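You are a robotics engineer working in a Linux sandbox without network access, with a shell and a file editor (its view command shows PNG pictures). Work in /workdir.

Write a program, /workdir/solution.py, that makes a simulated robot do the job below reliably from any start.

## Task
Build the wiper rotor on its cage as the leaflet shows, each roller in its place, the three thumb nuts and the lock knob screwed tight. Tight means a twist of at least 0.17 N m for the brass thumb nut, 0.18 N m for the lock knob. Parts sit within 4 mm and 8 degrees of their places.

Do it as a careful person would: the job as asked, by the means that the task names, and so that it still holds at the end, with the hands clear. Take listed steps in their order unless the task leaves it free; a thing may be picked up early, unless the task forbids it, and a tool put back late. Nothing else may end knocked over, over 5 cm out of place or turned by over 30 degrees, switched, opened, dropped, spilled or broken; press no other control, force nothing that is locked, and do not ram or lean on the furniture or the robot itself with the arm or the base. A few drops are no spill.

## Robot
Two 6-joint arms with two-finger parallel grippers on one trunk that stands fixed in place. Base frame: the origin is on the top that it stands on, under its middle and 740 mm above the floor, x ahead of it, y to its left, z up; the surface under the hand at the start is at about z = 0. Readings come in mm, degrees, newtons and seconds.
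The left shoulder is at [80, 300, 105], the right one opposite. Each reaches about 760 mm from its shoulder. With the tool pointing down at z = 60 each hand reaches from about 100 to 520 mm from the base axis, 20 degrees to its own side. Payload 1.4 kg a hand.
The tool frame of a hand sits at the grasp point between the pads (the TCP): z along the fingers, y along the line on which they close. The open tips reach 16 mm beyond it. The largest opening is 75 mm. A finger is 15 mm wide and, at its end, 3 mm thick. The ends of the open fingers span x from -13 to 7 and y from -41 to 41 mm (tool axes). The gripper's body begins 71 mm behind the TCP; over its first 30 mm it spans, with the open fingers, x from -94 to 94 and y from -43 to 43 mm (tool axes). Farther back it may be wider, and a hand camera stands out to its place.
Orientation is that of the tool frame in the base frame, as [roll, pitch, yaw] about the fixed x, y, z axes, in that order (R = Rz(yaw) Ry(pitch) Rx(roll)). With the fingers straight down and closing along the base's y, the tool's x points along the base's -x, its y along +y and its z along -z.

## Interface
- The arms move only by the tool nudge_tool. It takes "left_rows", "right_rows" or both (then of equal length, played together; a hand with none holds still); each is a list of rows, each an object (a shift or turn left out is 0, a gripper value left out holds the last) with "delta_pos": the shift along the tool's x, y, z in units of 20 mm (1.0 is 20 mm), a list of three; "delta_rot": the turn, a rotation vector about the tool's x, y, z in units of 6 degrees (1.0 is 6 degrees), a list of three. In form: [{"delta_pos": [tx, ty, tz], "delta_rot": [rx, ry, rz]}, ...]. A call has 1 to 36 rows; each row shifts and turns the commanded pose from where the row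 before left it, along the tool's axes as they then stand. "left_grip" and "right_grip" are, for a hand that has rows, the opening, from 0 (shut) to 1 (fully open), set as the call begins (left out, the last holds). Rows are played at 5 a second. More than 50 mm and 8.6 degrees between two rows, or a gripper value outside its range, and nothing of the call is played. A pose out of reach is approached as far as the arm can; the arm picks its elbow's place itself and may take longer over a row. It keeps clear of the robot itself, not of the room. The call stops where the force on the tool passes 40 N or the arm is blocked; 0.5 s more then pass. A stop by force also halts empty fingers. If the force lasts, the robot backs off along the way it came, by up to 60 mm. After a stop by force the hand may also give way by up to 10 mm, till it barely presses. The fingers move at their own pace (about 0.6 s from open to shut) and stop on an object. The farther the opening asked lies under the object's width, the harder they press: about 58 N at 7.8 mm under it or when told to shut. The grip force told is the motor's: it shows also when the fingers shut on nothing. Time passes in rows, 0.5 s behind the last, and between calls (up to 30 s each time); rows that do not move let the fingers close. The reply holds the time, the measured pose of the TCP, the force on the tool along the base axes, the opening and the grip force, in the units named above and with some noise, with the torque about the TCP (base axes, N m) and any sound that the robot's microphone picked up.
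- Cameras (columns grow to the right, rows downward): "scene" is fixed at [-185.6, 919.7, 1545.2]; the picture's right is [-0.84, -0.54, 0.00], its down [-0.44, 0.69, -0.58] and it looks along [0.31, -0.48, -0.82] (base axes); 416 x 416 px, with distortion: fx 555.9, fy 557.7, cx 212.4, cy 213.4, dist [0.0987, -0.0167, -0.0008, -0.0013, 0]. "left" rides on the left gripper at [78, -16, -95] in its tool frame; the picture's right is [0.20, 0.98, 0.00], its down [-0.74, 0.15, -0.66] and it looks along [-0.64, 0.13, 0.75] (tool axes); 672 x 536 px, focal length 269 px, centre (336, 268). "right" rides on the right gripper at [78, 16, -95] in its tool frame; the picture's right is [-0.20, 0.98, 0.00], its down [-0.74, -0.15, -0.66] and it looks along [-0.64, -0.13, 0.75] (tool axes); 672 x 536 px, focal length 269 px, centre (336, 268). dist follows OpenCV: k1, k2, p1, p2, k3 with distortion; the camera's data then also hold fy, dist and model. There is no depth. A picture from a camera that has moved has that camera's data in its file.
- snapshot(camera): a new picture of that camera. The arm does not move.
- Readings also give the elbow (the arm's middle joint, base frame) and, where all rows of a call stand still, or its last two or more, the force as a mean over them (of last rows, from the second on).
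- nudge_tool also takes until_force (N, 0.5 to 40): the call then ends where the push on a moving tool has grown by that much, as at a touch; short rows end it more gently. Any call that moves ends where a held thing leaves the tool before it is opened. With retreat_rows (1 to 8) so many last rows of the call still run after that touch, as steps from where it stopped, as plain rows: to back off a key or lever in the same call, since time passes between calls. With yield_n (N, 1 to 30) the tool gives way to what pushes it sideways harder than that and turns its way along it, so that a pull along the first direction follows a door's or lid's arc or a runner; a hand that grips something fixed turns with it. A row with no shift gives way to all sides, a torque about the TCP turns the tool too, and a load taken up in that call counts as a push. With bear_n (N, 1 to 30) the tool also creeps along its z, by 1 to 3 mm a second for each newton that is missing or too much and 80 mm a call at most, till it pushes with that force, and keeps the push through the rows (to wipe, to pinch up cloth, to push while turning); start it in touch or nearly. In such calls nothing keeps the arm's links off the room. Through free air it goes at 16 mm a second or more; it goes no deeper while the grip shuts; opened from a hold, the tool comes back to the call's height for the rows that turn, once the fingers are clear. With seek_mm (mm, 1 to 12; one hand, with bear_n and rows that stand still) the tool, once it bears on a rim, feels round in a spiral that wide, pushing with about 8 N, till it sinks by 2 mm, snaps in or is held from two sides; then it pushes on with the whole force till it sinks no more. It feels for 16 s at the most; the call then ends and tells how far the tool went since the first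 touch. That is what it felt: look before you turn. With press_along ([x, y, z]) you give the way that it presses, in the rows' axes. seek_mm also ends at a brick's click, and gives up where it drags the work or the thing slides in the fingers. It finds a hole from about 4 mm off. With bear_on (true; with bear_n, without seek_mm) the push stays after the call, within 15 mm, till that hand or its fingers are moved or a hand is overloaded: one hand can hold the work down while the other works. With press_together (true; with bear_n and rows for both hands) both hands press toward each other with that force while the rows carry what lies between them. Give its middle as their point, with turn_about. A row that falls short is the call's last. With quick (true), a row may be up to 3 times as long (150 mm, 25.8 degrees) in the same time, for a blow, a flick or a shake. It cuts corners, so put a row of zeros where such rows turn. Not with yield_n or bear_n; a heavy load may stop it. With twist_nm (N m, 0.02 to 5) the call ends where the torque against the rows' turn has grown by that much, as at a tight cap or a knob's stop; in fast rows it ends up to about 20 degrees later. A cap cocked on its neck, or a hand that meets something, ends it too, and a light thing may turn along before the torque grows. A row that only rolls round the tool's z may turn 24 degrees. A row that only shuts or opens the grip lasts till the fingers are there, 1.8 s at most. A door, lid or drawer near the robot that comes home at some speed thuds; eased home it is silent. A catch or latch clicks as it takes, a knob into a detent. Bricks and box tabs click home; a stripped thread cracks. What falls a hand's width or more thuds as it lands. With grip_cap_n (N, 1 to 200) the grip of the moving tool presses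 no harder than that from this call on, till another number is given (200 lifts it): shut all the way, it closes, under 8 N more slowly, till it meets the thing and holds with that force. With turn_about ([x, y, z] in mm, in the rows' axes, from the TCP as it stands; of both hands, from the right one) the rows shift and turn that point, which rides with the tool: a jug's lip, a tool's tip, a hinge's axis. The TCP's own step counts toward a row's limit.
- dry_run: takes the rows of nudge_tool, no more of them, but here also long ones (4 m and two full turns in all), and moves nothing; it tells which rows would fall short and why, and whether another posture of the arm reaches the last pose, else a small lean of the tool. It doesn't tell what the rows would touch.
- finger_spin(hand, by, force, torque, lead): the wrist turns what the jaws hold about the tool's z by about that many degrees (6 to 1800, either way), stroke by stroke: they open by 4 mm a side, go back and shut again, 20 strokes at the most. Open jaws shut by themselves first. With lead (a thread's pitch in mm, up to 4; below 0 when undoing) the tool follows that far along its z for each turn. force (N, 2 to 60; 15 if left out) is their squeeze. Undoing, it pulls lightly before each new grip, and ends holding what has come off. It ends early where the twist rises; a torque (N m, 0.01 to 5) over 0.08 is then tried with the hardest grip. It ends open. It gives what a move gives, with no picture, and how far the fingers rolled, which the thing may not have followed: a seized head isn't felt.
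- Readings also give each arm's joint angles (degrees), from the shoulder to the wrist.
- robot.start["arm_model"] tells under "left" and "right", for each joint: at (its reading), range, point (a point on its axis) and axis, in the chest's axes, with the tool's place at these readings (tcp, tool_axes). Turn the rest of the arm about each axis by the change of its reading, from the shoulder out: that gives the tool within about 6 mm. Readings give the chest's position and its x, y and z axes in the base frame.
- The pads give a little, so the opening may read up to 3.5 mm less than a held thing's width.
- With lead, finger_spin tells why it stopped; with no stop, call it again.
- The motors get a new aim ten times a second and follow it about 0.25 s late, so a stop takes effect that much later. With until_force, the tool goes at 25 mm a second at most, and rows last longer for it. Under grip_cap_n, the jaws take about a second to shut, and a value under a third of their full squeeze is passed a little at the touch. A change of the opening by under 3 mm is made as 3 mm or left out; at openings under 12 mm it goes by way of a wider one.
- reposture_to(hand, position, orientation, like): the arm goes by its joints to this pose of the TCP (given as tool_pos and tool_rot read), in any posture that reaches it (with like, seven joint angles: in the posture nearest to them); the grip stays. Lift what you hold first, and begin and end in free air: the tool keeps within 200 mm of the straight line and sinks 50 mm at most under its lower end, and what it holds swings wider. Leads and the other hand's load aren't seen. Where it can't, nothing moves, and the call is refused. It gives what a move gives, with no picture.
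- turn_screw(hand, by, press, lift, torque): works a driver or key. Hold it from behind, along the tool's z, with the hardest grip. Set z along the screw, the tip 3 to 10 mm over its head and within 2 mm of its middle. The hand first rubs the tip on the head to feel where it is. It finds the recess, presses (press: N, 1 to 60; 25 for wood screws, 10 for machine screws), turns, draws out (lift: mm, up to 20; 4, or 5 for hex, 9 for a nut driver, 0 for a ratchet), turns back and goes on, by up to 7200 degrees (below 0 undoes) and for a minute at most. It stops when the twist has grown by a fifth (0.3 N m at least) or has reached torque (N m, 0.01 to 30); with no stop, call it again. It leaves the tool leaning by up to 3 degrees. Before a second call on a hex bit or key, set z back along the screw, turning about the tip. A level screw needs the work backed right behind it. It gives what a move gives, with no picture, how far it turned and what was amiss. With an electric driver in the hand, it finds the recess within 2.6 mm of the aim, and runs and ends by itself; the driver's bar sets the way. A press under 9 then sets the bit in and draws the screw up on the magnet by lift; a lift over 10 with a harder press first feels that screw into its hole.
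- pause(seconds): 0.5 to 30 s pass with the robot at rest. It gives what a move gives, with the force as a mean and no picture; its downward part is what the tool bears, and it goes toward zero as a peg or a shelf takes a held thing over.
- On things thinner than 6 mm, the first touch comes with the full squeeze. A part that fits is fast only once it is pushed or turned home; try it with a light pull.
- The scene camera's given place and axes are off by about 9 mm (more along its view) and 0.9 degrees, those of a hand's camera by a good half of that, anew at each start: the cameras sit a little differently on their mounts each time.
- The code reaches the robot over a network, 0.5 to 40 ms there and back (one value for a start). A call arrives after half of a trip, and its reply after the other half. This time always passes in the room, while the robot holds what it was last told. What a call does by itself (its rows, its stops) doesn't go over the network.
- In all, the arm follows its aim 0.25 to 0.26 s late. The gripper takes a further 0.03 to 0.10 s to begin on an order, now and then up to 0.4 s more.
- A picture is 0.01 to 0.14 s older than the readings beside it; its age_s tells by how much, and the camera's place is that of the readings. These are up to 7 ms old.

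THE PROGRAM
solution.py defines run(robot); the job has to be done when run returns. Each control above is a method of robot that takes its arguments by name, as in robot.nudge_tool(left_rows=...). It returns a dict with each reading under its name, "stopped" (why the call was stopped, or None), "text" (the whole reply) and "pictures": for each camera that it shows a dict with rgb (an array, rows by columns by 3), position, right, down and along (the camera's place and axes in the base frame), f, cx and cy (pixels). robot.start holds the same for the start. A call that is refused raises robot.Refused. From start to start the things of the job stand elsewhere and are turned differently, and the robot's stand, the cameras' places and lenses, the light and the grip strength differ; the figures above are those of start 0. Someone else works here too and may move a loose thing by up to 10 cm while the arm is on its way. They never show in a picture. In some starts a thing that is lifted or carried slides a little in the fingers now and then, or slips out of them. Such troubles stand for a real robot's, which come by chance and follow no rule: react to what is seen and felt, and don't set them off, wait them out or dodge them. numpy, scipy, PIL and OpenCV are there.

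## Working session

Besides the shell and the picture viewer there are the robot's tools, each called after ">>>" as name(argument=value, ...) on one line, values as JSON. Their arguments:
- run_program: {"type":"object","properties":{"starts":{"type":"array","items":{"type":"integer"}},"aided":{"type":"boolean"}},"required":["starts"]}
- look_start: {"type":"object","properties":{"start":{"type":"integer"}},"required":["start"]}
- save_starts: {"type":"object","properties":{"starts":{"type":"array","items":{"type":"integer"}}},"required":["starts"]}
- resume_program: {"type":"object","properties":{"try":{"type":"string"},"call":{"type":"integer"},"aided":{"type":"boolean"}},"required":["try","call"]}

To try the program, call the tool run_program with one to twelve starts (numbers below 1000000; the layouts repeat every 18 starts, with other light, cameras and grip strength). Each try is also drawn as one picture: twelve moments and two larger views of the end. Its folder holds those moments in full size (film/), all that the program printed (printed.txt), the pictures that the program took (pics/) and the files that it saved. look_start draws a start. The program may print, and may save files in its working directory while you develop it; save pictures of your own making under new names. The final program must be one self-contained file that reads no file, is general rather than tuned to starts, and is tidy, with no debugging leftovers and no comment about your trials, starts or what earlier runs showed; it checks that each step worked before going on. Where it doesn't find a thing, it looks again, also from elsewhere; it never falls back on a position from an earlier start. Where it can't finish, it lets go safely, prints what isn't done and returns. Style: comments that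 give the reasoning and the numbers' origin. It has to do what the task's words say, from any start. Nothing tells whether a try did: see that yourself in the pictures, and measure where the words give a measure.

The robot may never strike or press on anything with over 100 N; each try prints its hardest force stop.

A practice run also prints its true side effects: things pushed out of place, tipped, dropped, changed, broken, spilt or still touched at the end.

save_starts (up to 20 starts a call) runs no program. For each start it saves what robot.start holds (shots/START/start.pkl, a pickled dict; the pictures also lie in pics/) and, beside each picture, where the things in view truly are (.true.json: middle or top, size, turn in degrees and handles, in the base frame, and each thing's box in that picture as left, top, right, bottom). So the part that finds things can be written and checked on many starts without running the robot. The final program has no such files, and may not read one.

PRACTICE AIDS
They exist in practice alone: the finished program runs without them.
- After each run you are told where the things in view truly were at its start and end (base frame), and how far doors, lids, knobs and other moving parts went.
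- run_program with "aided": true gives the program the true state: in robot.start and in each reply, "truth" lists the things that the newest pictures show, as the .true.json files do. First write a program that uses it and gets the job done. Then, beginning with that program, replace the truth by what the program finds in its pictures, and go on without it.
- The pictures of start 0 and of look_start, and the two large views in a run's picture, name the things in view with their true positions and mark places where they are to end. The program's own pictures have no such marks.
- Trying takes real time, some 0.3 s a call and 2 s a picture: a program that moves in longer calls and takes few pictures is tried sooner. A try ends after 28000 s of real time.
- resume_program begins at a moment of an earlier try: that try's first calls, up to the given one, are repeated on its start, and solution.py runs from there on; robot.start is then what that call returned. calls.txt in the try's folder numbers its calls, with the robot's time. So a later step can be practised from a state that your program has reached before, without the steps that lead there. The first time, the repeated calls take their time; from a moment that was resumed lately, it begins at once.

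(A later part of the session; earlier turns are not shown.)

```bash
cd /workdir && cat src/k_work.py plan_all.py hooks.py exp.py build.py
```

```text
# ---------------------------------------------------------------- taking parts and setting them down

# The wrist cannot point the fingers straight down as high as the rods' tips, so all is done with leaning fingers.
PITCHES = (30, 24, 36, 42)
RELAY_PITCHES = (30, 20, 40, 10, 0, -10, -20, -30, -35, -40)


class Way:
    """Which hand takes which part, and how (the tool's pose in the part's frame); where it goes, if onto the table."""

    def __init__(self, rating, hand, part, grip, spot=None):
        self.rating, self.hand, self.part, self.grip, self.spot = rating, hand, part, grip, spot


def direct_ways(bench, step, parts):
    """The ways in which one hand can take one of the parts and mount it, the best first."""
    ways, period = [], step.kind.period or 15
    for hand in bench.hands:
        around = bench.obstacles(hand, planning=True)
        near = [bench.obstacles(hand, part, planning=True) for part in parts]
        busy = span(hand.q, PARKED) > 30
        for pitch in PITCHES:
            placings = {}
            for part, obstacles in zip(parts, near):
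                for rating, grip in pick_options(hand, part, pitch, obstacles):
                    # Grips that differ by whole periods of the part are mounted alike.
                    alike = round(heading(grip[:3, 1])) % period
                    if alike not in placings:
                        placings[alike] = place_option(hand, grip, step, around)
                    if placings[alike]:
                        ways.append(Way(rating + placings[alike][0] - abs(pitch - 30) / 3 + busy, hand, part, grip))
            if any(way.hand is hand and way.rating > -4 for way in ways):
                break
    return sorted(ways, key=lambda way: -way.rating)


def free_spots(bench, kind, hands, without=None):
    """Places on the table for a part, with room for the fingers, that lie well for the hands; the best first."""
    x, y = np.mgrid[130:480:20, -560:561:20].reshape(2, -1)
    spots = apply(bench.base, np.c_[x, y, 0 * x])
    points = np.vstack(bench.fixed + [surface(part, 8) for part in bench.loose if part is not without])
    free = cKDTree(points[:, :2]).query(spots[:, :2])[0] - kind.radius
    # An arm is most at ease about 350 mm from its shoulder.
    awkward = np.max([abs(np.linalg.norm((spots - apply(hand.arm.foot(), hand.arm.shoulder))[:, :2], axis=1) - 350) for hand in hands], axis=0)
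    chosen = []
    for i in np.argsort(awkward / 3 - np.minimum(free, 75)):
        if free[i] > 25 and len(chosen) < 12 and all(np.linalg.norm(spots[i] - spot) > 35 for spot in chosen):
            chosen.append(spots[i])
    return chosen


def landing(hand, kind, grip, spot, obstacles):
    """The best pose in which a part that is held with this grip can be stood on the spot, or None."""
    rated = [(rate_on_table(hand, kind, pose(spot, rmat(Z * turn)) @ grip, obstacles), turn) for turn in range(0, 360, 15)]
    best = max([pair for pair in rated if pair[0] is not None], default=None)
    return best and pose(spot, rmat(Z * best[1]))


def relay_way(bench, step, parts):
    """A way to move one of the parts to where it can be mounted from, or at least to where it is easier to take."""
    picks = []
    for hand, part in ((hand, part) for hand in bench.hands for part in parts):
        obstacles = bench.obstacles(hand, part, planning=True)
        options = [Way(rating - abs(pitch - 30) / 8, hand, part, grip) for pitch in RELAY_PITCHES
                   for rating, grip in pick_options(hand, part, pitch, obstacles)]
        picks += sorted(options, key=lambda way: -way.rating)[:1]
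    picks.sort(key=lambda way: -way.rating)
    nearest = min(bench.hands, key=lambda hand: np.linalg.norm(apply(hand.arm.foot(), hand.arm.shoulder)))
    for mountable in (True, False):
        for way in picks:
            obstacles = bench.obstacles(way.hand, way.part, planning=True)
            for spot in free_spots(bench, step.kind, [way.hand, nearest] if mountable else [way.hand]):
                way.spot = landing(way.hand, step.kind, way.grip, spot, obstacles)
                if way.spot is not None and (not mountable or direct_ways(bench, step, [step.kind.at(way.spot)])):
                    return way
    raise Failed(f"no hand can get at a {step.kind.name}")


def pick(bench, way):
    """Takes a part from where it stands and lifts it."""
    hand, part, kind = way.hand, way.part, way.part.kind
    rise = Z * hover_for(kind)
    bench.go(hand, hand.posture(shifted(part.T @ way.grip, rise)), opening_for(kind))
    view = hand.look()
    seen = kind.at(part.T)
    spread = [5, 5, 0.5, 2, 2, 5] if kind is RING else [5, 5, 0.2, 0.01, 0.01, 5]
    share, _ = fit(seen, [view], spread, (12, 8, 5, 3, 2, 2), [thing for thing in bench.things() if thing is not part])
    LOG_("pick fit", kind.name, share, colour_share(seen, [view]), between(part.T, seen.T))
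    if share < 0.5:
        bench.loose.remove(part)
        bench.search(hand, part.at, [view])
        raise Failed(f"the {kind.name} was no longer where it had been")
    part.T = seen.T
    T = part.T @ way.grip
    hand.settle(hand.posture(shifted(T, rise)))
    hand.line(T, 7)
    hand.grip(0)
    LOG_("shut", hand.gap, between(T, hand.tool)[:3], hand.force)
    # The fingers push the part to the middle between them.
    in_hand = inv(hand.tool) @ part.T
    hand.held = kind.at(shifted(in_hand, -Y * apply(in_hand, way.grip[:3, 3])[1]))
    bench.loose.remove(part)
    if not holds(hand):
        raise Failed(f"the fingers missed the {kind.name}")
    hand.line(shifted(hand.goal, rise), 9)


def holds(hand):
    """The pads give, so the gap reads up to 3.5 mm less than the part's width."""
    return hand.held is not None and -4.5 < hand.gap - hand.held.kind.width < 2.5


def set_down(bench, hand, T):
    """Stands the held part on the table at the pose T."""
    kind, grip = hand.held.kind, inv(hand.held.T)
    rise = Z * hover_for(kind)
    bench.go(hand, hand.posture(shifted(T @ grip, rise)))
    # The command goes 1.5 mm too low, so that the part surely stands.
    hand.line(shifted(T @ grip, -Z * 1.5), 6)
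    x, y, z = (hand.tool @ hand.held.T)[:3, 3]
    LOG_("set down", z, hand.force)
    hand.grip(opening_for(kind))
    hand.held = None
    bench.loose.append(kind.at(pose([x, y, 0], T[:3, :3])))
    hand.line(shifted(hand.goal, rise + Z * 2), 9)


# ---------------------------------------------------------------- putting parts on


def held_height(hand):
    return (hand.tool @ hand.held.T)[2, 3]


def stir(hand, step, turn, radius):
    """Presses the part lightly on the ledge that it has caught on, and circles it till its bore finds the way.

    The arm yields by a millimetre to each newton, so a command 5 mm too low presses with 5 N.  What has to
    fit in its turn as well is rocked to and fro meanwhile.
    """
    z, grip = held_height(hand) - 5, inv(hand.held.T)
    rock = {RING: 1.5, SPIDER: 1.5, COUPLING: 2 * radius}.get(step.kind, 0)
    shares = np.r_[np.linspace(0.3, 1, 14), 1, 1, 0.8, 0.5, 0, 0]
    hand.move([hand.posture(shifted(step.at_height(z, turn + rock * share * math.sin(0.7 * i)), polar(radius * share, 50 * i)) @ grip)
               for i, share in enumerate(shares)])


def lower(hand, step, turn, lowest):
    """Takes the held part down over the tip and each ledge.  Returns whether it went all the way."""
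    grip = inv(hand.held.T)
    for ledge in step.ledges:
        goal = max(ledge - 10, lowest - 4)
        for radius in (3, 5, 7, None):
            hand.line(step.at_height(goal, turn) @ grip, 4)
            LOG_("lower", goal - ledge, between(step.at_height(ledge, turn), hand.tool @ hand.held.T), hand.force)
            if held_height(hand) < ledge - 3.2:
                break
            if radius is None:
                return False
            stir(hand, step, turn, radius)
    if goal > lowest - 2:
        hand.line(step.at_height(lowest - 2 * (lowest == step.rest), turn) @ grip, 9)
    LOG_("lowest", held_height(hand) - lowest, lowest - step.rest, hand.force)
    return True


def withdraw(hand, step):
    """Lets go and lifts the fingers clear of the tip."""
    hand.grip(release_for(step.kind))
    hand.held = None
    T = hand.goal
    for height in (28, 22, 16):
        rows = hand.line_rows(shifted(T, Z * max(step.entry + height - T[2, 3], height - 6)), 14)
        if rows:
            return hand.move(rows)


def put_on(bench, hand, step):
    """Brings the held part over its rod or the shaft, takes it down and lets it go."""
    for _ in range(3):
        option = place_option(hand, inv(hand.held.T), step, bench.obstacles(hand, planning=True))
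        if option is None:
            raise Failed(f"the {step.kind.name} sits badly in the hand")
        turn = option[1]
        bench.go(hand, hand.posture(step.at_height(step.entry + ABOVE, turn) @ inv(hand.held.T)))
        gauge(bench, hand)
        grip = inv(hand.held.T)
        for _ in range(3):
            miss = hand.settle(hand.posture(step.at_height(step.entry + 8, turn) @ grip))
            if np.linalg.norm(miss[:2]) < 1.2:
                break
        if lower(hand, step, turn, lowest_height(hand, grip, step, turn, bench.obstacles(hand))):
            return withdraw(hand, step)
        hand.line(step.at_height(step.entry + ABOVE, turn) @ grip, 6)
    raise Failed(f"{step.name} would not go on")


# ---------------------------------------------------------------- screwing

TIGHT = 0.3


def widest_stroke(bench, step, part):
    """The hand, grip and range of turns that give the longest stroke round a nut or knob.

    The wrist's own roll is of no use, as the fingers lean; the whole hand swings about the stud.
    """
    best, turns = (0,), np.arange(-180, 180, 4)
    for hand in bench.hands:
        obstacles = bench.obstacles(hand, part, planning=True)
        for pitch in (16, 20, 30, 42, 55):
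            grip = grip_at(Z * (step.kind.reach + 1.5), tool_turn(0, pitch))
            free = [all(rate_column(hand, step.at_height(step.bottom, turn) @ grip, (0, step.rest - step.bottom + 1), gap, obstacles, 2.5)
                        is not None for gap in (step.kind.width - 1.5, release_for(step.kind))) for turn in turns]
            for stretch, in ndimage.find_objects(ndimage.label(free)[0]):
                low, high = turns[stretch][[0, -1]]
                hover = hand.arm.solve(step.at_height(step.rest + 16, (low + high) / 2) @ grip)
                rating = min(high - low, 140) - abs(pitch - 30) / 3
                if hover is not None and rating > best[0]:
                    best = (rating, hand, grip, low, high)
    if best[0] < 12:
        raise Failed(f"no hand can turn {step.name}")
    return best[1:]


def screw(bench, step, part):
    """Turns a nut or knob clockwise, stroke by stroke, till it is tight."""
    hand, grip, low, high = widest_stroke(bench, step, part)
    middle, z, opening = (low + high) / 2, part.at[2], release_for(step.kind)
    LOG_("stroke", hand.name, low, high, angle(grip[:3, 2], -Z))

    def arc(start, end):
        turns = np.linspace(start, end, int(abs(end - start) / 8.3) + 2)
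        return [hand.posture(step.at_height(z, turn) @ grip) for turn in np.r_[start, turns]]

    bench.go(hand, hand.posture(step.at_height(z + 16, middle) @ grip), opening + 4)
    view = hand.look()
    anchor(view, [JIG] + bench.mounted)
    grip = shifted(grip, rmat(-Z * middle) @ (hand.tool - view.tool)[:3, 3] * Z)
    hand.line(step.at_height(z, middle) @ grip, 5)
    hand.lag = np.zeros(6)
    turn, turned, stops = middle, 0, 0
    for _ in range(150):
        hand.move(arc(turn, high), opening)
        why = hand.play(arc(high, low), 0, twist_nm=TORQUES[stops])
        turn = heading((inv(step.seat) @ hand.tool @ inv(grip))[:3, 0])
        turned += high - turn
        z = max(step.bottom, part.at[2] - turned / 360 - 1)
        STROKE_(hand, step, why, high - turn, turned, z)
        if why:
            stops += 1
            if stops == len(TORQUES) or "crack" in hand.reply["text"]:
                break
        if turned > 360 * 9:
            break
    hand.move(arc(turn, middle), opening)
    hand.line(step.at_height(step.rest + 16, middle) @ grip, 6)
    part.T = step.seat


exec(open('dev.py').read())
for s in map(int,sys.argv[1:]):
    A,V=calibrated(RUNS[s]); b=Bench.__new__(Bench); b.hands=[FH(h,A[h]) for h in ('left','right')]; b.base=base_frame(b.hands); b.loose=found_parts(s); b.mounted=[]
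    b.fixed=fixed_points(V['left']+V['right'],b.table(),b.base,b.loose); out=[]; t=time.time(); del V
    for step in leaflet_steps():
        try:
            for k in range(4):
                parts=[p for p in b.loose if p.kind is step.kind]; ways=direct_ways(b,step,parts)
                if ways: break
                w=relay_way(b,step,parts); out.append(f'[relay {step.kind.name} {w.hand.name[0]}{w.rating:.0f} {apply(inv(b.base),w.part.at)[:2].round()}->{apply(inv(b.base),w.spot[:3,3])[:2].round()}]')
                b.go(w.hand,w.hand.posture(shifted(w.part.T@w.grip,Z*hover_for(step.kind))),opening_for(step.kind)); b.loose.remove(w.part); w.hand.held=step.kind.at(inv(w.grip)); w.hand.gap=w.hand.opening=step.kind.width
                b.go(w.hand,w.hand.posture(shifted(w.spot@w.grip,Z*hover_for(step.kind)))); w.hand.held=None; b.loose.append(step.kind.at(w.spot))
            w=ways[0]; h=w.hand; out.append(f'{h.name[0]}{w.rating:.0f}')
            b.go(h,h.posture(shifted(w.part.T@w.grip,Z*hover_for(step.kind))),opening_for(step.kind)); b.loose.remove(w.part); h.held=step.kind.at(inv(w.grip)); h.gap=h.opening=step.kind.width
            turn=place_option(h,w.grip,step,b.obstacles(h,planning=True))[1]
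            b.go(h,h.posture(step.at_height(step.entry+ABOVE,turn)@w.grip)); h.held=None
        except (Failed,IndexError) as e: out.append(f'<<{step.name}: {e}>>'); b.hands[0].held=b.hands[1].held=None
        part=step.kind.at(step.seat); b.mounted.append(part)
        if step.kind in (NUT,KNOB):
            try: h,g,lo,hi=widest_stroke(b,step,part); out.append(f'({h.name[0]}{angle(g[:3,2],-Z):.0f}:{hi-lo})'); b.go(h,h.posture(step.at_height(step.rest+16,(lo+hi)/2)@g),33)
            except Failed as e: out.append(f'<<{e}>>')
    print(s,*out,f'{time.time()-t:.0f}s',sum(h.rows for h in b.hands),flush=True)
# ---- development only
import pickle,time,os,base64,zlib
np.set_printoptions(precision=2,suppress=True,linewidth=220)
LOG=[]; TAG=['']; WALL={}; ROBOT=[None]; MARKS={}
def LOG_(*a): print('[%d %.0fs]'%(ROBOT[0].n,ROBOT[0].t),*[round(x,2) if isinstance(x,float) else x for x in a])
def look(self):
    r=self.robot.snapshot(camera=self.name); pic=r['pictures'][self.name]
    v=View(self.arm,self.q,self.gap,pic)
    LOG.append(dict(h=self.name,q=self.q,gap=self.gap,tag=TAG[0],aim=self.aim.copy(),t=self.reply['t'],call=ROBOT[0].n,truth=r.get('truth'),errors=self.arm.errors.copy(),placement=self.arm.placement,mount=self.arm.told_mount,
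        held=self.held and (self.held.kind.name,self.held.T.copy()),pic=dict(rgb=cv2.imencode('.png',np.asarray(pic['rgb'],np.uint8))[1].tobytes(),f=pic['f'],cx=pic['cx'],cy=pic['cy'])))
    v.n=len(LOG)-1
    return v
Hand.look=look
def save(**k): pickle.dump(dict(log=LOG,marks=MARKS,**k),open('log.pkl','wb'))
class Timed:
    def __init__(s,r): s.r=r; s.start=r.start; s.Refused=r.Refused; WALL['t0']=time.time(); s.n=0; s.t=0; ROBOT[0]=s; s.truth=None
    def fake(s):
        s.start=dict(s.start,pictures={h:dict(position=np.zeros(3),right=X,down=Y,along=Z) for h in ('left','right')}); return s
    def __getattr__(s,n):
        f=getattr(s.r,n)
        def g(**k):
            t=time.time(); s.n+=1; o=f(**k); WALL[n]=WALL.get(n,0)+time.time()-t; s.t=o.get('t',s.t); s.truth=o.get('truth') or s.truth; return o
        return g
def wall(): print('wall %.0f cpu %.0f'%(time.time()-WALL['t0'],time.process_time()),{k:round(v) for k,v in WALL.items() if k!='t0'})
def things_out(ps): return [(p.kind.name,p.T.copy()) for p in ps]
def things_in(ps): return [[k for k in KINDS if k.name==n][0].at(T) for n,T in ps]
def mark(b,name,**extra):
    "keeps all that a resumed try needs"
    if 'fixed' not in MARKS: MARKS['fixed']=[np.round(p*4).astype(np.int16) for p in b.fixed]
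    MARKS[ROBOT[0].n]=dict(name=name,call=ROBOT[0].n,base=b.base,loose=things_out(b.loose),mounted=things_out(b.mounted),extra=extra,
        hands=[dict(errors=h.arm.errors.copy(),placement=h.arm.placement,mount=h.arm.told_mount,aim=h.aim.copy(),lag=h.lag.copy(),opening=h.opening,q=h.q.copy(),gap=h.gap,held=things_out([h.held] if h.held else [])) for h in b.hands])
    LOG_('MARK',name)
def restore(robot):
    "the embedded state whose postures are those of robot.start"
    class Stub(Hand):
        def note(s,r):
            if 'left_tool_pos' in r: Hand.note(s,r)
    robot.fake(); b=Bench(robot)
    S=min(STATE,key=lambda S:sum(span(h.q,d['q']) for h,d in zip(b.hands,S['hands']))+abs(S.get('t',0)-robot.start['t'])*('t' in S))
    b.base=S['base']; b.loose=things_in(S['loose']); b.mounted=things_in(S['mounted']); b.fixed=[p/4 for p in S['fixed']]; robot.n=S['call']; robot.t=robot.start['t']
    for h,d in zip(b.hands,S['hands']):
        h.arm.errors,h.arm.placement,h.arm.told_mount,h.aim,h.lag,h.opening=d['errors'],d['placement'],d['mount'],d['aim'],d['lag'],d['opening']
        h.held=(things_in(d['held'])+[None])[0]
    print('restored',S['name'],S['call'],[round(span(h.q,d['q']),1) for h,d in zip(b.hands,S['hands'])])
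    return b,S
def err(hand,step,turn):
    W=hand.tool@hand.held.T; e=between(step.at_height(W[2,3],turn),W); e[2]=W[2,3]-step.entry; return e
def tr(name): return [(t['centre'],t['yaw'],t['tilt'],t['foot_top_z']) for t in ROBOT[0].truth or [] if name in t['name'] and t['centre'][2]>100]
def over(b,step):
    TAG[0]=step.name
    for k in range(3):
        ways=direct_ways(b,step,[p for p in b.loose if p.kind is step.kind])
        w=ways[0]; h=w.hand
        try: carry(b,w,step); break
        except Failed as e: print(e)
    peg=peg_for(step)
    s=b.gauge(h,peg); LOG_('gauge',np.array(s),err(h,step,w.turn))
    m=h.settle(posture(h,step.at_height(step.entry+7,w.turn)@inv(h.held.T)))
    return h,w.turn
def run(robot):
    robot=Timed(robot); b,S=restore(robot); steps=cage_steps()
    try:
        step=steps[13]; h,turn=over(b,step); grip=inv(h.held.T)
        for z in (-4,-19):
            why=h.line(step.at_height(step.entry+z,turn)@grip,3); e=err(h,step,turn); LOG_(' down',z,why,e,h.force,h.torque)
        withdraw(b,h,step); b.mounted.append(step.kind.at(step.seat)); mark(b,'done')
        step=steps[14]; h,turn=over(b,step); grip=inv(h.held.T); o=b.other(h)
        def at(z,t): return step.at_height(z,t+turn)@grip
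        def arc(z,a,c,n): return [posture(h,at(z,t)) for t in np.linspace(a,c,int(abs(c-a)/n)+2)[1:]]
        def e(t):
            W=h.tool@h.held.T; x=between(step.at_height(W[2,3],t+turn),W); x[2]=W[2,3]; return x
        why=h.line(at(166,0),3); LOG_('down',e(0),h.force)
        h.lag=np.zeros(6)
        T=at(166,0); h.play([posture(h,shifted(T,polar(2.5,a))) for a in range(0,400,60)]+[posture(h,T)]*2); o.look(); LOG_('stir',e(0),h.force,tr('nut'))
        h.play(arc(166,0,-20,6)); z=168.5
        h.play([posture(h,at(z,-20))]*2+arc(z,-20,0,6)+[posture(h,at(z,0))]*2,27); o.look(); LOG_(e(0),h.gap,tr('nut'))
        T=at(z,0); side=T[:3,1]; fwd=np.cross(side,Z)
        for press,length,pattern,cycles in ((5,8,8,1),(5,8,8,1),(5,8,8,2),(7,9,8,1),(7,9,8,1),(7,10,6,1),(7,10,6,1),(7,10,4,2),(7,10,8,4),(7,10,8,4),(7,10,8,4),(7,10,8,4)):
            loop={8:[(-1,-1),(-.3,-1),(.3,-1),(1,-1),(1,1),(.3,1),(-.3,1),(-1,1)],6:[(-1,-1),(0,-1),(1,-1),(1,1),(0,1),(-1,1)],4:[(-1,-1),(1,-1),(1,1),(-1,1)]}[pattern]
            T=at(z,0)
            rows=[posture(h,shifted(T,fwd*a*length+side*c*press)) for a,c in loop]*cycles+[posture(h,T)]
            why=h.play(rows); o.look(); LOG_(press,length,pattern,cycles,why,e(0)[:3],h.force,tr('nut'))
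            z=max(164.5,tr('nut')[0][3][0]+0.5)
        z=tr('nut')[0][3][0]+1.5
        h.play(arc(z,0,20,6))
        for k in range(40):
            why=h.play([posture(h,at(z,20))]*2+arc(z,20,-20,8),0,twist_nm=0.3); LOG_('turn',why,e(-20)[[2,5]],h.gap,h.force,h.torque)
            if why or k%5==0: o.look(); print(tr('nut'))
            if why: print(h.reply['text']); break
            why=h.play([posture(h,at(z,-20))]*2+arc(z,-20,20,8),28)
    finally: save(); wall()
import glob,sys
s=''.join(open(f).read() for f in sorted(glob.glob('/workdir/src/*.py')))
s=s.rstrip()+'\n'
for f in sys.argv[1:]: s+='\n\n'+open(f).read()
compile(s,'solution.py','exec'); open('/workdir/solution.py','w').write(s); print(len(s.split('\n')),'lines')
```

```bash
cd /workdir && cat src/c_see.py
```

```text
# ---------------------------------------------------------------- shapes and their edges in pictures


def circle(radius, z, at=(0, 0), count=None):
    """Points on a level circle, each with its tangent (rows of six numbers)."""
    count = count or int(np.clip(radius * 2, 8, 48))
    a = (np.arange(count) + 0.5) * 2 * np.pi / count
    return np.c_[at[0] + radius * np.cos(a), at[1] + radius * np.sin(a), np.full(count, z), -np.sin(a), np.cos(a), 0 * a]


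def segment(a, b, count):
    a, b = np.asarray(a, float), np.asarray(b, float)
    t = (np.arange(count)[:, None] + 1) / (count + 1)
    return np.c_[a + t * (b - a), np.tile(unit(b - a), (count, 1))]


def polygon(corners, z, spacing):
    corners = np.c_[corners, np.full(len(corners), z)]
    return np.vstack([segment(a, b, max(2, int(np.linalg.norm(b - a) / spacing)))
                      for a, b in zip(corners, np.roll(corners, -1, axis=0))])


def drum(radius, bottom, top, bore=0.0, at=(0, 0)):
    return [at[0], at[1], radius, bottom, top, bore]


class Shape:
    """A body made of upright cylinders ("drums"), with further edges and cylinders that only hide things."""

    def __init__(self, drums=(), edges=(), fillers=()):
        self.drums = np.reshape(drums, (-1, 6)).astype(float)
        self.solids = np.reshape(list(drums) + list(fillers), (-1, 6)).astype(float)
        edges = list(edges)
        for x, y, radius, bottom, top, bore in self.drums:
            edges += [circle(r, z, (x, y)) for r in (radius, bore) if r for z in (bottom, top)]
        self.edges = np.vstack(edges)

    def outline(self, eye):
        """The fixed edges and the two flanks of each drum as seen from the eye (own frame)."""
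        rows = [self.edges]
        for x, y, radius, bottom, top, _ in self.drums:
            away = math.hypot(eye[0] - x, eye[1] - y)
            if away > radius and top - bottom > 5:
                facing, half = heading(eye - [x, y, 0]), math.degrees(math.acos(radius / away))
                for bearing in (facing - half, facing + half):
                    foot = polar(radius, bearing) + [x, y, 0]
                    rows.append(segment(foot + Z * bottom, foot + Z * top, int(np.clip((top - bottom) / 3, 3, 16))))
        return np.vstack(rows)

    def contains(self, points):
        x, y, radius, bottom, top, bore = self.solids.T
        away = np.hypot(points[:, 0:1] - x, points[:, 1:2] - y)
        return ((away >= bore) & (away < radius) & (points[:, 2:3] > bottom) & (points[:, 2:3] < top)).any(axis=1)

    def hides(self, points, eye):
        """Whether the body lies between each point and the eye.  It is shrunk a little, to spare its own edges."""
        x, y, radius, bottom, top, bore = self.solids.T
        ray = (eye - points)[:, :, None] + 1e-9
        ox, oy = points[:, 0:1] - x, points[:, 1:2] - y
        a = ray[:, 0] ** 2 + ray[:, 1] ** 2
        b = ox * ray[:, 0] + oy * ray[:, 1]
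        c = ox ** 2 + oy ** 2
        root = np.sqrt(np.maximum(b * b - a * (c - (radius - 0.3) ** 2), 0))
        low, high = (bottom + 0.3 - points[:, 2:3]) / ray[:, 2], (top - 0.3 - points[:, 2:3]) / ray[:, 2]
        enter = np.maximum(np.maximum((-b - root) / a, np.minimum(low, high)), 0)
        leave = np.minimum(np.minimum((-b + root) / a, np.maximum(low, high)), 1)
        through_bore = np.maximum((a * enter + 2 * b) * enter, (a * leave + 2 * b) * leave) + c < (bore + 0.3) ** 2
        return ((leave > enter) & ~(through_bore & (bore > 0))).any(axis=1)


class Thing:
    def __init__(self, kind, shape, T):
        self.kind, self.shape, self.T = kind, shape, T

    @property
    def at(self):
        return self.T[:3, 3]

    def ball(self):
        """The middle and the radius of a ball that holds all of it."""
        solids = self.shape.solids
        middle = (solids[:, 3].min() + solids[:, 4].max()) / 2
        return apply(self.T, Z * middle), math.hypot((np.hypot(*solids[:, :2].T) + solids[:, 2]).max(), solids[:, 4].max() - middle)

    def hides(self, points, eye):
        back = inv(self.T)
        return self.shape.hides(apply(back, points), apply(back, eye))


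# The mat covers most of each picture.  Each picture is scaled so that the mat takes this colour, which
# takes out the camera's gain and colour cast.
MAT_COLOUR = np.array([83, 118, 100], np.float32)
# The ranges of redness, blueness and lightness (see View) that each material showed under many lights.
COLOURS = {"mat": [(-0.48, -0.22), (-0.28, -0.04), (-0.9, 0.5)],
           "white": [(-0.14, 0.1), (-0.17, 0.1), (0.05, 9)],
           "steel": [(-0.14, 0.1), (-0.14, 0.1), (-0.45, 9)],
           "black": [(-0.2, 0.1), (-0.13, 0.1), (-9, 0.1)],
           "brown": [(0.1, 0.55), (-0.5, -0.1), (-9, 0.15)],
           "tan": [(0.02, 0.22), (-0.42, -0.14), (-0.1, 9)],
           "brass": [(-0.3, 0.4), (-9, -0.42), (-9, 9)],
           "blue": [(-9, -0.12), (0.12, 9), (-9, 9)]}


class View:
    """One picture of a hand's camera, with the readings at which it was taken."""

    def __init__(self, arm, q, gap, picture):
        self.arm, self.q, self.gap = arm, q, gap
        self.rgb = np.asarray(picture["rgb"], np.float32)
        self.size = np.array(self.rgb.shape[1::-1])
        self.f = picture["f"]
        self.centre = np.array([picture["cx"], picture["cy"]]) - 0.5
        smooth = cv2.GaussianBlur(self.rgb, (0, 0), 0.7) + 4
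        few = smooth[::3, ::3].reshape(-1, 3)
        green = few[(few[:, 1] > 1.2 * few[:, 0]) & (few[:, 1] > 1.03 * few[:, 2]) & (few[:, 1] > 40)]
        self.mat = np.median(green, axis=0) if len(green) > 300 else MAT_COLOUR
        logs = np.log(smooth * (MAT_COLOUR / self.mat))
        # Redness and blueness are log ratios to green and so do not change in a shadow; lightness is 0 for the mat.
        self.red, self.blue = logs[..., 0] - logs[..., 1], logs[..., 2] - logs[..., 1]
        self.light = logs[..., 1] - math.log(MAT_COLOUR[1])
        self.masks = {}
        self.update()

    def coloured(self, colour):
        if colour not in self.masks:
            ranges = zip((self.red, self.blue, self.light), COLOURS[colour])
            mask = np.all([(low < value) & (value < high) for value, (low, high) in ranges], axis=0)
            if colour in ("tan", "brass"):
                # A face that is overexposed turns pale yellow.
                mask |= (self.rgb[..., 0] > 245) & (self.blue < -0.1)
            self.masks[colour] = mask.astype(np.uint8)
        return self.masks[colour]

    def update(self, slack=np.zeros(6)):
        """Takes the camera's pose from the arm's present calibration; slack is what this one picture adds."""
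        self.slack = slack
        self.T = twisted(self.arm.camera(self.q), slack)
        self.open = np.ones(self.rgb.shape[:2], np.uint8)
        for corners in gripper_outline(self.gap) + [box((14, -94), (-64, 64), (-66, -125))]:
            pixels, _ = self.project(apply(self.tool, corners))
            cv2.fillConvexPoly(self.open, cv2.convexHull(np.round(pixels).astype(np.int32)), 0)
        self.open = cv2.erode(self.open, np.ones((5, 5), np.uint8), borderValue=0)

    @property
    def eye(self):
        return self.T[:3, 3]

    @property
    def tool(self):
        return self.T @ inv(self.arm.mount())

    def project(self, points):
        local = (points - self.eye) @ self.T[:3, :3]
        return local[..., :2] / np.maximum(local[..., 2:], 5) * self.f + self.centre, local[..., 2]

    def rays(self, pixels):
        flat = (np.asarray(pixels, float) - self.centre) / self.f
        return np.concatenate([flat, np.ones(flat.shape[:-1] + (1,))], axis=-1) @ self.T[:3, :3].T

    def on_level(self, pixels, z):
        """Where the pixels' rays meet the height z; rays that do not go down end far away."""
        rays = self.rays(pixels)
        return self.eye + rays * (z - self.eye[2]) / np.minimum(rays[..., 2:], -1e-3)

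    def shows(self, points):
        pixels, depth = self.project(points)
        return ((pixels > 3) & (pixels < self.size - 4)).all(axis=-1) & (depth > 20)

    def locate(self, points):
        """The pixel (row, column) of each point, and whether it is in the picture and clear of the gripper."""
        pixels, depth = self.project(points)
        column, row = np.moveaxis(np.clip(np.round(pixels), 0, self.size - 1).astype(int), -1, 0)
        return (row, column), (self.open[row, column] > 0) & (depth > 20)


class Match:
    """The edges of a thing, each paired with the nearest strong edge of a picture within reach (pixels)."""

    def __init__(self, view, thing, reach, others=(), masked=True):
        rows = thing.shape.outline(apply(inv(thing.T), view.eye))
        points, tangents = apply(thing.T, rows[:, :3]), rows[:, 3:] @ thing.T[:3, :3].T
        # What is in or at the camera's own hand is not "masked": the outline of the fingers does not hide it.
        keep = np.flatnonzero(view.locate(points)[1] if masked else view.shows(points))
        for other in [thing] + [o for o in others if o is not thing and in_the_way(o, thing, view.eye)]:
            keep = keep[~other.hides(points[keep], view.eye)]
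        points, tangents = points[keep], tangents[keep]
        pixels, depth = view.project(points)
        along = unit(view.project(points + 0.1 * tangents)[0] - pixels)
        across = along[:, ::-1] * [1, -1]
        self.points, self.pixels, self.reach = points, pixels, reach
        self.offset, self.strength = self.search(view, pixels, along, across, reach)
        # How the edge moves across itself in the picture when its point moves in the world.
        flat = (pixels - view.centre) / view.f
        local = np.c_[across, -(across * flat).sum(axis=1)] * (view.f / depth)[:, None]
        self.gradient = local @ view.T[:3, :3].T
        self.outward = np.sign((across * (pixels - view.project(thing.ball()[0])[0])).sum(axis=1))

    @staticmethod
    def search(view, pixels, along, across, reach):
        if not len(pixels):
            return np.zeros(0), np.zeros(0)
        steps = np.arange(-reach - 1, reach + 1.01, 0.5)
        profile = 0
        for aside in (-0.7, 0, 0.7):
            grid = ((pixels + aside * along)[:, None] + steps[:, None] * across[:, None]).astype(np.float32)
            profile = profile + cv2.remap(view.rgb, grid[..., 0], grid[..., 1], cv2.INTER_CUBIC,
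                                          borderMode=cv2.BORDER_REPLICATE) / 3
        # Grey levels tell how plain an edge is.  But a lens blurs light, not grey levels (gamma 2.2), which moves
        # the steepest point to the dark side; shading on round parts moves it back.  A power of 1.7 suits both.
        contrast, slope = (np.linalg.norm(p[:, 2:] - p[:, :-2], axis=2) for p in (profile, np.maximum(profile, 0) ** 1.7))
        contrast = contrast[:, 1:-1] * (MAT_COLOUR[1] / view.mat[1])
        before, here, after, steps = slope[:, :-2], slope[:, 1:-1], slope[:, 2:], steps[2:-2]
        # A contrast of 40 grey levels a pixel is a plain edge; a stronger one farther off is no better.
        score = (here >= before) * (here >= after) * np.minimum(contrast, 40) * np.exp(-0.5 * (steps / (0.6 * reach)) ** 2)
        best = np.arange(len(pixels)), score.argmax(axis=1)
        a, b, c = before[best], here[best], after[best]
        offset = steps[best[1]] + np.clip(0.25 * (a - c) / np.minimum(a - 2 * b + c, -1e-6), -0.5, 0.5)
        return offset, np.where((score[best] > 0) & (contrast[best] > 7), np.minimum(contrast[best] / 30, 1), 0)

    def weights(self):
        """Far pairs count less (Cauchy).  Neighbouring pairs share their errors, so all count as 25 at most."""
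        noise = max(0.4, self.reach / 5)
        w = self.strength / (1 + (self.offset / (1.2 * noise)) ** 2)
        return w * min(1, 25 / (w.sum() + 1e-9)) / noise ** 2

    def rows(self, about):
        """The change of each edge's place for a twist of the thing about a point."""
        return np.c_[self.gradient, np.radians(np.cross(self.points - about, self.gradient))]

    def agreement(self, within=1.0):
        """How many of the edges that should show do show where they should (weak ones count less)."""
        return float((np.minimum(2 * self.strength, 1) * (abs(self.offset) < within)).sum())


def in_the_way(other, thing, eye):
    """A quick test whether the other thing could hide some of this one."""
    (a, size_a), (b, size_b) = other.ball(), thing.ball()
    wide = [math.degrees(math.asin(min(1, size / np.linalg.norm(at - eye)))) for at, size in ((a, size_a), (b, size_b))]
    return angle(a - eye, b - eye) < sum(wide)


class Equations:
    """Weighted least squares, gathered term by term."""

    def __init__(self, count):
        self.H, self.g = np.zeros((count, count)), np.zeros(count)

    def add(self, index, rows, wanted, weights):
        weighted = rows.T * weights
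        self.H[np.ix_(index, index)] += weighted @ rows
        self.g[index] += weighted @ wanted

    def add_edges(self, index, rows, match):
        """Blur and shading swell or shrink a thing's whole outline by 0.3 pixels or so; that is left free."""
        weights = match.weights()
        self.add(index, rows, match.offset, weights)
        swell = weights * match.outward
        self.add(index, (swell @ rows)[None], np.array([swell @ match.offset]), -1 / (weights.sum() + 0.3 ** -2))

    def expect(self, index, wanted, spread):
        self.add(index, np.eye(len(index)), wanted, 1 / np.asarray(spread, float) ** 2)

    def solve(self):
        return np.linalg.solve(self.H, self.g)


def fit(thing, views, spread, reaches=(4, 3, 2, 2), others=()):
    """Moves a thing onto its edges in the views.  The spread (a twist) says how far off it may be at first.

    Returns the share of its visible edges that then agree with the pictures, and their number.
    """
    start, index = thing.T, np.arange(6)
    for reach in reaches:
        equations = Equations(6)
        equations.expect(index, between(thing.T, start), spread)
        matches = [Match(view, thing, reach, others) for view in views]
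        for match in matches:
            equations.add_edges(index, match.rows(thing.at), match)
        thing.T = twisted(thing.T, equations.solve())
    count = sum(len(match.offset) for match in matches)
    return sum(match.agreement() for match in matches) / max(count, 1), count
```

```bash
cd /workdir && cat src/f_calib.py src/g_survey.py src/h_find.py
```

```text
# ---------------------------------------------------------------- calibration

# What a calibrated arm still misses in a single picture (mm and degrees).
SLACK = np.array([0.4, 0.4, 0.4, 0.08, 0.08, 0.08])


def blobs(mask, least):
    count, _, stats, middles = cv2.connectedComponentsWithStats(mask.astype(np.uint8))
    return [middles[i] for i in range(1, count) if stats[i, cv2.CC_STAT_AREA] >= least]


def find_dots(view):
    """The pixels of the red and the yellow dot and the jig's pose that they give, or None.

    Brown rollers, brass nuts and the leaflet's drawings have like colours, so a pair counts only at about
    the right distance and with the grey plate round both dots.
    """
    reds = blobs((view.red > 0.6) & (abs(view.blue) < 0.3), 8)
    yellows = blobs((view.blue < -0.55) & (view.red > 0.05) & (view.red < 0.45) & (view.light > 0.05), 8)
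    grey = (abs(view.red) < 0.17) & (abs(view.blue) < 0.2)
    span = DOTS["red"] - DOTS["yellow"]
    around = np.vstack([circle(14, 10, DOTS[name])[:, :3] for name in ("red", "yellow")]
                       + [polygon([(0, -72), (55, -72), (55, 72), (0, 72)], 10, 10)[:, :3]])
    best, found = 0.7, None
    for pair in ([red, yellow] for red in reds for yellow in yellows):
        a, b = view.on_level(pair, 10)
        scale = np.linalg.norm(a - b) / np.linalg.norm(span)
        if not 0.8 < scale < 1.25:
            continue
        turn = rmat(Z * (heading(a - b) - heading(span)))
        T = pose((a + b) / 2 - turn @ (DOTS["red"] + DOTS["yellow"]) / 2 * [scale, scale, 1], turn)
        pixel, _ = view.locate(apply(T, around * [scale, scale, 1]))
        score = grey[pixel].mean()
        if score > best:
            best, found = score, (np.array(pair), T)
    return found


def error_rows(function, errors):
    """The twist of a pose for a unit change of each of the arm's errors."""
    here = function(errors)
    return np.array([between(here, function(errors + step)) for step in 0.01 * np.eye(len(errors))]).T / 0.01


def calibrate_on_dots(arm, sightings):
    """The first, rough fit of the arm's errors: to the middles of two dots in each picture."""
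    dots = np.array([DOTS["red"], DOTS["yellow"]])
    index = np.arange(len(arm.errors))
    for noise in (20, 10, 5, 3, 2, 1.5, 1.5):
        equations = Equations(len(index))
        equations.expect(index, ERROR_MEAN - arm.errors, ERROR_SPREAD)
        for view, pixels in sightings:
            def seen(errors):
                view.T = arm.camera(view.q, errors)
                return view.project(dots)[0].ravel()
            rows = np.array([seen(arm.errors + step) - seen(arm.errors) for step in 0.01 * np.eye(len(index))]).T / 0.01
            missed = pixels.ravel() - seen(arm.errors)
            equations.add(index, rows, missed, 1 / (noise ** 2 + missed ** 2))
        arm.errors = arm.errors + equations.solve()


def fingers_in(view):
    """The two fingers as things, where the calibration puts them."""
    return [Thing("finger", finger_shape(sign), view.tool @ pose(Y * sign * view.gap / 2)) for sign in (1, -1)]


def calibrate_on_edges(arm, views, finger_views, jig, parts, reaches):
    """Fits the arm's errors to the edges of the jig, of the fingers and of parts that stand on the table.

    Each picture's slack and each part's place on the table are fitted along with them.
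    """
    own = np.arange(len(arm.errors))
    slack_index = len(own) + np.arange(6 * len(views)).reshape(-1, 6)
    part_index = len(own) + slack_index.size + np.arange(2 * len(parts)).reshape(-1, 2)
    chains = [error_rows(lambda e: arm.camera(view.q, e), arm.errors) for view in views]
    for reach in reaches:
        equations = Equations(len(own) + slack_index.size + part_index.size)
        equations.expect(own, ERROR_MEAN - arm.errors, ERROR_SPREAD)
        for index in part_index:
            equations.expect(index, np.zeros(2), [3, 3])
        for view, chain, index in zip(views, chains, slack_index):
            view.update(view.slack)
            equations.expect(index, -view.slack, SLACK)
            for thing, place in [(jig, [])] + list(zip(parts, part_index)):
                match = Match(view, thing, reach, [jig] + parts)
                rows = match.rows(view.eye)
                equations.add(np.r_[own, index, place].astype(int), np.c_[-rows @ chain, -rows, rows[:, :len(place)]],
                              match.offset, match.weights())
        for view in finger_views:
            view.update(view.slack)
            to_world = np.kron(np.eye(2), view.tool[:3, :3])
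            for finger in fingers_in(view):
                match = Match(view, finger, 2 * reach, masked=False)
                equations.add(own[MOUNT], -match.rows(view.eye) @ to_world, match.offset, match.weights())
        step = equations.solve()
        arm.errors = arm.errors + step[own]
        for view, index in zip(views, slack_index):
            view.slack = view.slack + step[index]
        for part, index in zip(parts, part_index):
            part.T = shifted(part.T, np.r_[step[index], 0])
    for view in views:
        view.update(view.slack)


# ---------------------------------------------------------------- the first look round

# The camera looks straight down from about 420 mm; the first joint then sweeps it over the table.
SURVEY_POSTURE = np.array([0.0, -3, 82, 86, 50, 90])
SURVEY_SWINGS = np.arange(-125, 44, 28)
PARKED = np.array([-60.0, -5, 80, 85, 90, 0])


def sweep(swings):
    return [SURVEY_POSTURE + [swing, 0, 0, 0, 0, 0] for swing in swings]


def raise_hand(hand):
    """Straight up from the start, where the fingers may hang between the rods; the tool leans as reach demands."""
    T = hand.goal
    hand.line(pose([T[0, 3], T[1, 3], 240], tool_turn(0, 22)))


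def first_obstacles(hand, other):
    """Before the table is known, all of it counts as high as the rods, and its far side as a wall (the leaflet)."""
    x, y = np.mgrid[-200:700:12, -900:900:12].reshape(2, -1)
    lid = np.c_[x, y, np.full(x.size, ROD_TOP)][np.hypot(x - 60, abs(y) - 300) > 190]
    y, z = np.mgrid[-900:900:12, 180:400:12].reshape(2, -1)
    wall = np.c_[np.full(y.size, 600), y, z]
    # The first joints' zero errors of a few degrees turn each arm's idea of the base frame, so the trunk counts thicker.
    others = [TRUNK * [1.8, 1.8, 1], apply(inv(other.arm.foot()), arm_points(other.arm, other.q, other.gap))]
    return Obstacles([apply(hand.arm.foot(), points) for points in [lid, wall] + others])


# The robot's own fixed parts in the base frame, with the room that it keeps free round them: the trunk (a pole
# on a round foot) and the two plates that the arms stand on.
TRUNK = surface(Thing("trunk", Shape([drum(56, 0, 45), drum(42, 45, 70), drum(30, 70, 700)]), np.eye(4)), 8)
FOOT_PLATE = np.mgrid[24:97:6, 198:403:6, 2:21:18].reshape(3, -1).T


def arm_points(arm, q, gap):
    """Points all over an arm and its hand, in the world."""
    middles, radii = limb_balls(arm, q)
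    skin = unit(box((-1, 0, 1), (-1, 0, 1), (-1, 0, 1)))
    corners = np.vstack(gripper_outline(gap) + [apply(arm.told_mount, CAMERA_BOX)])
    gripper = ((corners[:, None] + corners[None, ::3]) / 2).reshape(-1, 3)
    return np.vstack([(middles[:, None] + radii[:, None, None] * skin).reshape(-1, 3), apply(arm.tool(q), gripper)])


def go_and_look(hand, q, obstacles, opening=None):
    hand.travel(q, obstacles, opening)
    return hand.look()


def jig_postures(hand, obstacles, count):
    """Postures from which the jig shows above the fingers, as unlike each other as can be, in a short round."""
    chance = np.random.default_rng(1)
    middle, found = apply(inv(hand.arm.foot()), Z * 10), []
    for q in chance.uniform([-30, -25, 40, 25, 45, -105], [66, 50, 130, 85, 135, 105], (30000, 6)):
        jig = apply(inv(hand.arm.read_pose(q) @ hand.arm.told_mount), middle)
        if (150 < jig[2] and np.linalg.norm(jig) < 400 and abs(jig[0]) < 0.7 * jig[2] and -0.65 < jig[1] / jig[2] < -0.2
                and obstacles.clearance(hand.arm, q, 75) > 35):
            found.append(q)
        if len(found) == 80:
            break
    chosen = [hand.q]
    for _ in range(min(count, len(found))):
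        chosen.append(max(found, key=lambda q: min(span(q, c) for c in chosen)))
    postures = [chosen.pop(0)]
    while chosen:
        postures.append(chosen.pop(int(np.argmin([span(postures[-1], q) for q in chosen]))))
    return postures[1:]


def place_arm(arm, views):
    """Puts the arm roughly into the jig's frame, by the dots in the views."""
    sightings = [(view, dots) for view in views for dots in [find_dots(view)] if dots]
    if not sightings:
        raise Failed("the jig's coloured dots are not to be seen")
    places = np.array([T[:2, 3] for _, (_, T) in sightings])
    apart = np.linalg.norm(places[:, None] - places, axis=2)
    best = np.minimum(apart, 80).sum(axis=1).argmin()
    T = sightings[best][1][1]
    arm.placement = inv(pose([T[0, 3], T[1, 3], 0], T[:3, :3])) @ arm.placement
    calibrate_on_dots(arm, [(view, pixels) for (view, (pixels, _)), far in zip(sightings, apart[best]) if far < 80])
    for view in views:
        view.update()


def look_round(hand, other):
    """Surveys the table with shut fingers, which hide least, then calibrates the arm on close views of the jig."""
    views, obstacles = [], first_obstacles(hand, other)
    for swings in (SURVEY_SWINGS, SURVEY_SWINGS[:1:-1] - 14):
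        views += [go_and_look(hand, q, obstacles, 0) for q in sweep(swings)]
        if any(map(find_dots, views)):
            break
    place_arm(hand.arm, views)
    obstacles = first_obstacles(hand, other)
    close = [go_and_look(hand, q, obstacles, 75) for q in jig_postures(hand, obstacles, 8) if hand.route(q, obstacles)]
    views += close
    hand.travel(PARKED, obstacles)
    place_arm(hand.arm, views)
    calibrate_on_edges(hand.arm, views, [], PLATE, [], (6, 5, 4, 3))
    calibrate_on_edges(hand.arm, views, close, JIG, [], (4, 3, 3, 2, 2))
    return views


# ---------------------------------------------------------------- finding things on the table


class Patch:
    """A grid of cells over a piece of the table."""

    CELL = 3.0

    def __init__(self, low, high):
        self.x, self.y = np.mgrid[low[0]:high[0]:self.CELL, low[1]:high[1]:self.CELL]

    def from_above(self, view, image, z):
        """What an image of the view holds where each cell shows at the height z; 0 outside it."""
        lens = np.array([[view.f, 0, view.centre[0]], [0, view.f, view.centre[1]], [0, 0, 1]])
        back = inv(view.T)
        H = lens @ np.c_[back[:3, 1] * self.CELL, back[:3, 0] * self.CELL, apply(back, [self.x[0, 0], self.y[0, 0], z])]
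        depth = H[2, 0] * np.arange(self.x.shape[1]) + H[2, 1] * np.arange(self.x.shape[0])[:, None] + H[2, 2]
        return cv2.warpPerspective(image, H, self.x.shape[::-1], flags=cv2.INTER_NEAREST | cv2.WARP_INVERSE_MAP) * (depth > 30)

    def count(self, views, colour, z):
        """For each cell, how many views see it at the height z, and how many of them see the colour there."""
        marks = np.array([self.from_above(view, view.open * (1 + view.coloured(colour)), z) for view in views])
        return (marks > 0).sum(axis=0), (marks == 2).sum(axis=0)

    def near(self, at, radius):
        return np.hypot(self.x - at[0], self.y - at[1]) < radius

    def within(self, T, x, y):
        """The cells in a rectangle of the frame T."""
        local = apply(inv(T), np.dstack([self.x, self.y, 0 * self.x]))
        return (local[..., 0] > x[0]) & (local[..., 0] < x[1]) & (local[..., 1] > y[0]) & (local[..., 1] < y[1])

    def relief(self, views):
        """How high things may stand on each cell: wherever a picture shows the mat, its line of sight is empty."""
        levels = np.array([4, 11, 18, 27, 37, 50, 65, 85, 110, 140, 175, 210, 250, 290])
        seen, empty = np.swapaxes([self.count(views, "mat", z) for z in levels], 0, 1)
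        # Shiny parts mirror the mat now and then, so of many pictures a few may disagree.
        return np.r_[0, levels[1:], 330][np.cumprod(empty <= seen // 8, axis=0).sum(axis=0)]

    def points(self, height):
        """Points on the tops and the walls of a map of heights."""
        height = ndimage.maximum_filter(height, 2)[::2, ::2]
        x, y, lowest = self.x[::2, ::2], self.y[::2, ::2], ndimage.minimum_filter(height, 3)
        points = [np.c_[x[height > 0], y[height > 0], height[height > 0]]]
        for z in range(3, 330, 7):
            wall = (lowest < z) & (z < height)
            points.append(np.c_[x[wall], y[wall], np.full(wall.sum(), z)])
        return np.vstack(points)

    def spots(self, votes, patterns, count):
        """The best places for any of the patterns (parts at the origin): votes on its face, and none just round it."""
        size = int((patterns[0].kind.size + 8) / self.CELL)
        cells = np.mgrid[-size:size + 1, -size:size + 1].reshape(2, -1).T * self.CELL
        scores = []
        for pattern in patterns:
            face = on_face(pattern, cells).reshape(2 * size + 1, -1)
            away = ndimage.distance_transform_edt(~ndimage.binary_fill_holes(face), self.CELL)
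            halo = (away > 3.5) & (away < 9.5)
            scores.append(cv2.filter2D(votes, -1, face / face.sum() - 0.7 * halo / halo.sum()))
        score, which = np.max(scores, axis=0), np.argmax(scores, axis=0)
        peaks = np.argwhere((score == ndimage.maximum_filter(score, 7)) & (score > 0.2))
        best = sorted(map(tuple, peaks), key=lambda cell: -score[cell])[:count]
        return [shifted(patterns[which[cell]].T, [self.x[cell], self.y[cell], 0]) for cell in best]


def face_level(part):
    """The height of the face that shows a part's colour best: flanks mirror the mat, faces that look up do not."""
    return apply(part.T, Z * part.kind.face)[2]


def on_face(part, places):
    return part.shape.contains(apply(inv(part.T), np.c_[places, np.full(len(places), face_level(part) - 0.5)]))


def colour_share(part, views):
    """How much of a part's face has its colour in the views."""
    size = part.kind.size
    places = part.at[:2] + np.mgrid[-size:size:2, -size:size:2].reshape(2, -1).T
    places = places[on_face(part, places)]
    points = np.c_[places, np.full(len(places), face_level(part))]
    shares = [view.coloured(part.kind.colour)[pixel][clear].mean()
              for view in views for pixel, clear in [view.locate(points)] if clear.any()]
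    return float(np.median(shares)) if shares else 0.0


def good_views(thing, views, count=5):
    """The views that show most of a thing, from near by."""
    points = surface(thing, 9)
    shares = [view.locate(points)[1].mean() for view in views]
    ranked = sorted(zip(shares, views), key=lambda pair: np.linalg.norm(pair[1].eye - thing.at) / (pair[0] + 0.01) ** 3)
    return [view for share, view in ranked if share > 0.6][:count]


ON_TABLE = np.array([8, 8, 0.01, 0.01, 0.01, 20])  # how far off a first guess of a standing part may be
ANYHOW = np.array([8, 8, 8, 10, 10, 20])


def choose_pose(part, poses, views, others):
    """Gives a part that one of the poses at which most of its edges show."""
    part.T = max(poses, key=lambda T: sum(Match(view, part.kind.at(T), 3, others).agreement(1.5) for view in views))


def examine(kind, T, views, others):
    """Fits a part of this kind, from a rough pose, to the views.  Returns how well it fits (0 to 1) and the part."""
    part = kind.at(T)
    views = good_views(part, views)
    if not views:
        return 0.0, part
    # The ring often leans on its stand; all else stands level.
    spread = ANYHOW if kind is RING else ON_TABLE
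    around = [T] + [shifted(T, polar(radius, bearing + 30 * radius)) for radius in (3, 6) for bearing in range(0, 360, 60)]
    choose_pose(part, around, views[:3], others)
    fit(part, views, spread, (10, 8, 6, 5, 4, 3) if kind is RING else (4, 3, 3), others)
    if kind in (RING, COUPLING):
        choose_pose(part, [part.T @ pose(turn=rmat(Z * by)) for by in range(0, kind.period, 5)], views[:3], others)
    share, _ = fit(part, views, spread, (3, 2, 2), others)
    return share * (0.4 + 0.6 * colour_share(part, views)), part


def candidates(kind, views, patch, others):
    """Parts of a kind that may stand on the patch, each with its score."""
    turns = range(0, 120, 10) if kind is SPIDER else [0]
    patterns = [kind.at(pose(Z * 7 * (kind is RING), rmat(Z * turn))) for turn in turns]
    seen, hits = patch.count(views, kind.colour, face_level(patterns[0]))
    votes = hits / np.maximum(seen, min(2, len(views)))
    return [examine(kind, T, views, others) for T in patch.spots(votes, patterns, kind.count + 4)]


def overlap(a, b):
    return np.linalg.norm((a.at - b.at)[:2]) < 0.6 * (min(a.kind.radius, 28) + min(b.kind.radius, 28))


def find_parts(wanted, views, patch, known):
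    """Finds as many as it can of the wanted parts (a list of kinds); the best fit wins where two lie at one place."""
    scored = [pair for kind in KINDS if kind in wanted for pair in candidates(kind, views, patch, [JIG] + known)]
    found = []
    for score, part in sorted(scored, key=lambda pair: -pair[0]):
        missing = wanted.count(part.kind) > sum(other.kind is part.kind for other in found)
        if score > 0.55 and missing and not any(overlap(part, other) for other in found + known):
            part.score = score
            found.append(part)
    return found


def base_frame(hands):
    """Where the robot's base truly lies in the world, by the two shoulders."""
    left, right = (apply(hand.arm.foot(), hand.arm.shoulder) for hand in hands)
    turn = rmat(Z * (heading(left - right) - 90))
    return pose((left + right) / 2 * [1, 1, 0] - turn @ [60, 0, 0], turn)


def fixed_points(views, patch, base, parts):
    """Points on everything that stays where it is: the robot, the jig, the ring's stand, the leaflet and the like."""
    height = patch.relief(views)
    known = patch.within(np.eye(4), (-92, 86), (-97, 97)) | patch.near(base[:3, 3], 75)
    known |= patch.within(base, (8, 112), (185, 415)) | patch.within(base, (8, 112), (-415, -185))
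    for part in parts:
        known |= patch.near(part.at, part.kind.radius + 10)
    height[~ndimage.binary_opening((height > 0) & ~known, np.ones((3, 3)))] = 0
    # Where no mat shows behind a thing, the relief is as high as can be.  Only the leaflet, at the far side, is tall.
    seen, hits = patch.count(views, "white", 8)
    height = np.where(patch.within(base, (480, 900), (-900, 900)), height, np.minimum(height, 60 * (seen > 0)))
    # The ring's stand is a white rectangle with rails 12 mm high; the ring hides some of it.
    white = ndimage.binary_opening((hits > 0.6 * seen) & ~patch.within(np.eye(4), (-85, 80), (-90, 90)), np.ones((2, 2)))
    for part in parts:
        if part.kind is not RING:
            white &= ~patch.near(part.at, part.kind.radius + 5)
    labels, _ = ndimage.label(ndimage.binary_dilation(white | (patch.count(views, "tan", 15)[1] > 0.5 * seen), iterations=2))
    for number, cells in enumerate(ndimage.find_objects(labels), 1):
        own = white & (labels == number)
        if own.sum() > 30 and 70 < max(labels[cells].shape) * patch.CELL < 220:
            height[ndimage.binary_dilation(labels == number, iterations=3)] = 0
            height[ndimage.find_objects(own.astype(int))[0]] = 12
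    plate = np.mgrid[-80:76:5, -85:86:5, 3:11:7].reshape(3, -1).T
    return [patch.points(height), plate, surface(JIG, 4), apply(base, np.vstack([TRUNK, FOOT_PLATE, FOOT_PLATE * [1, -1, 1]]))]
```

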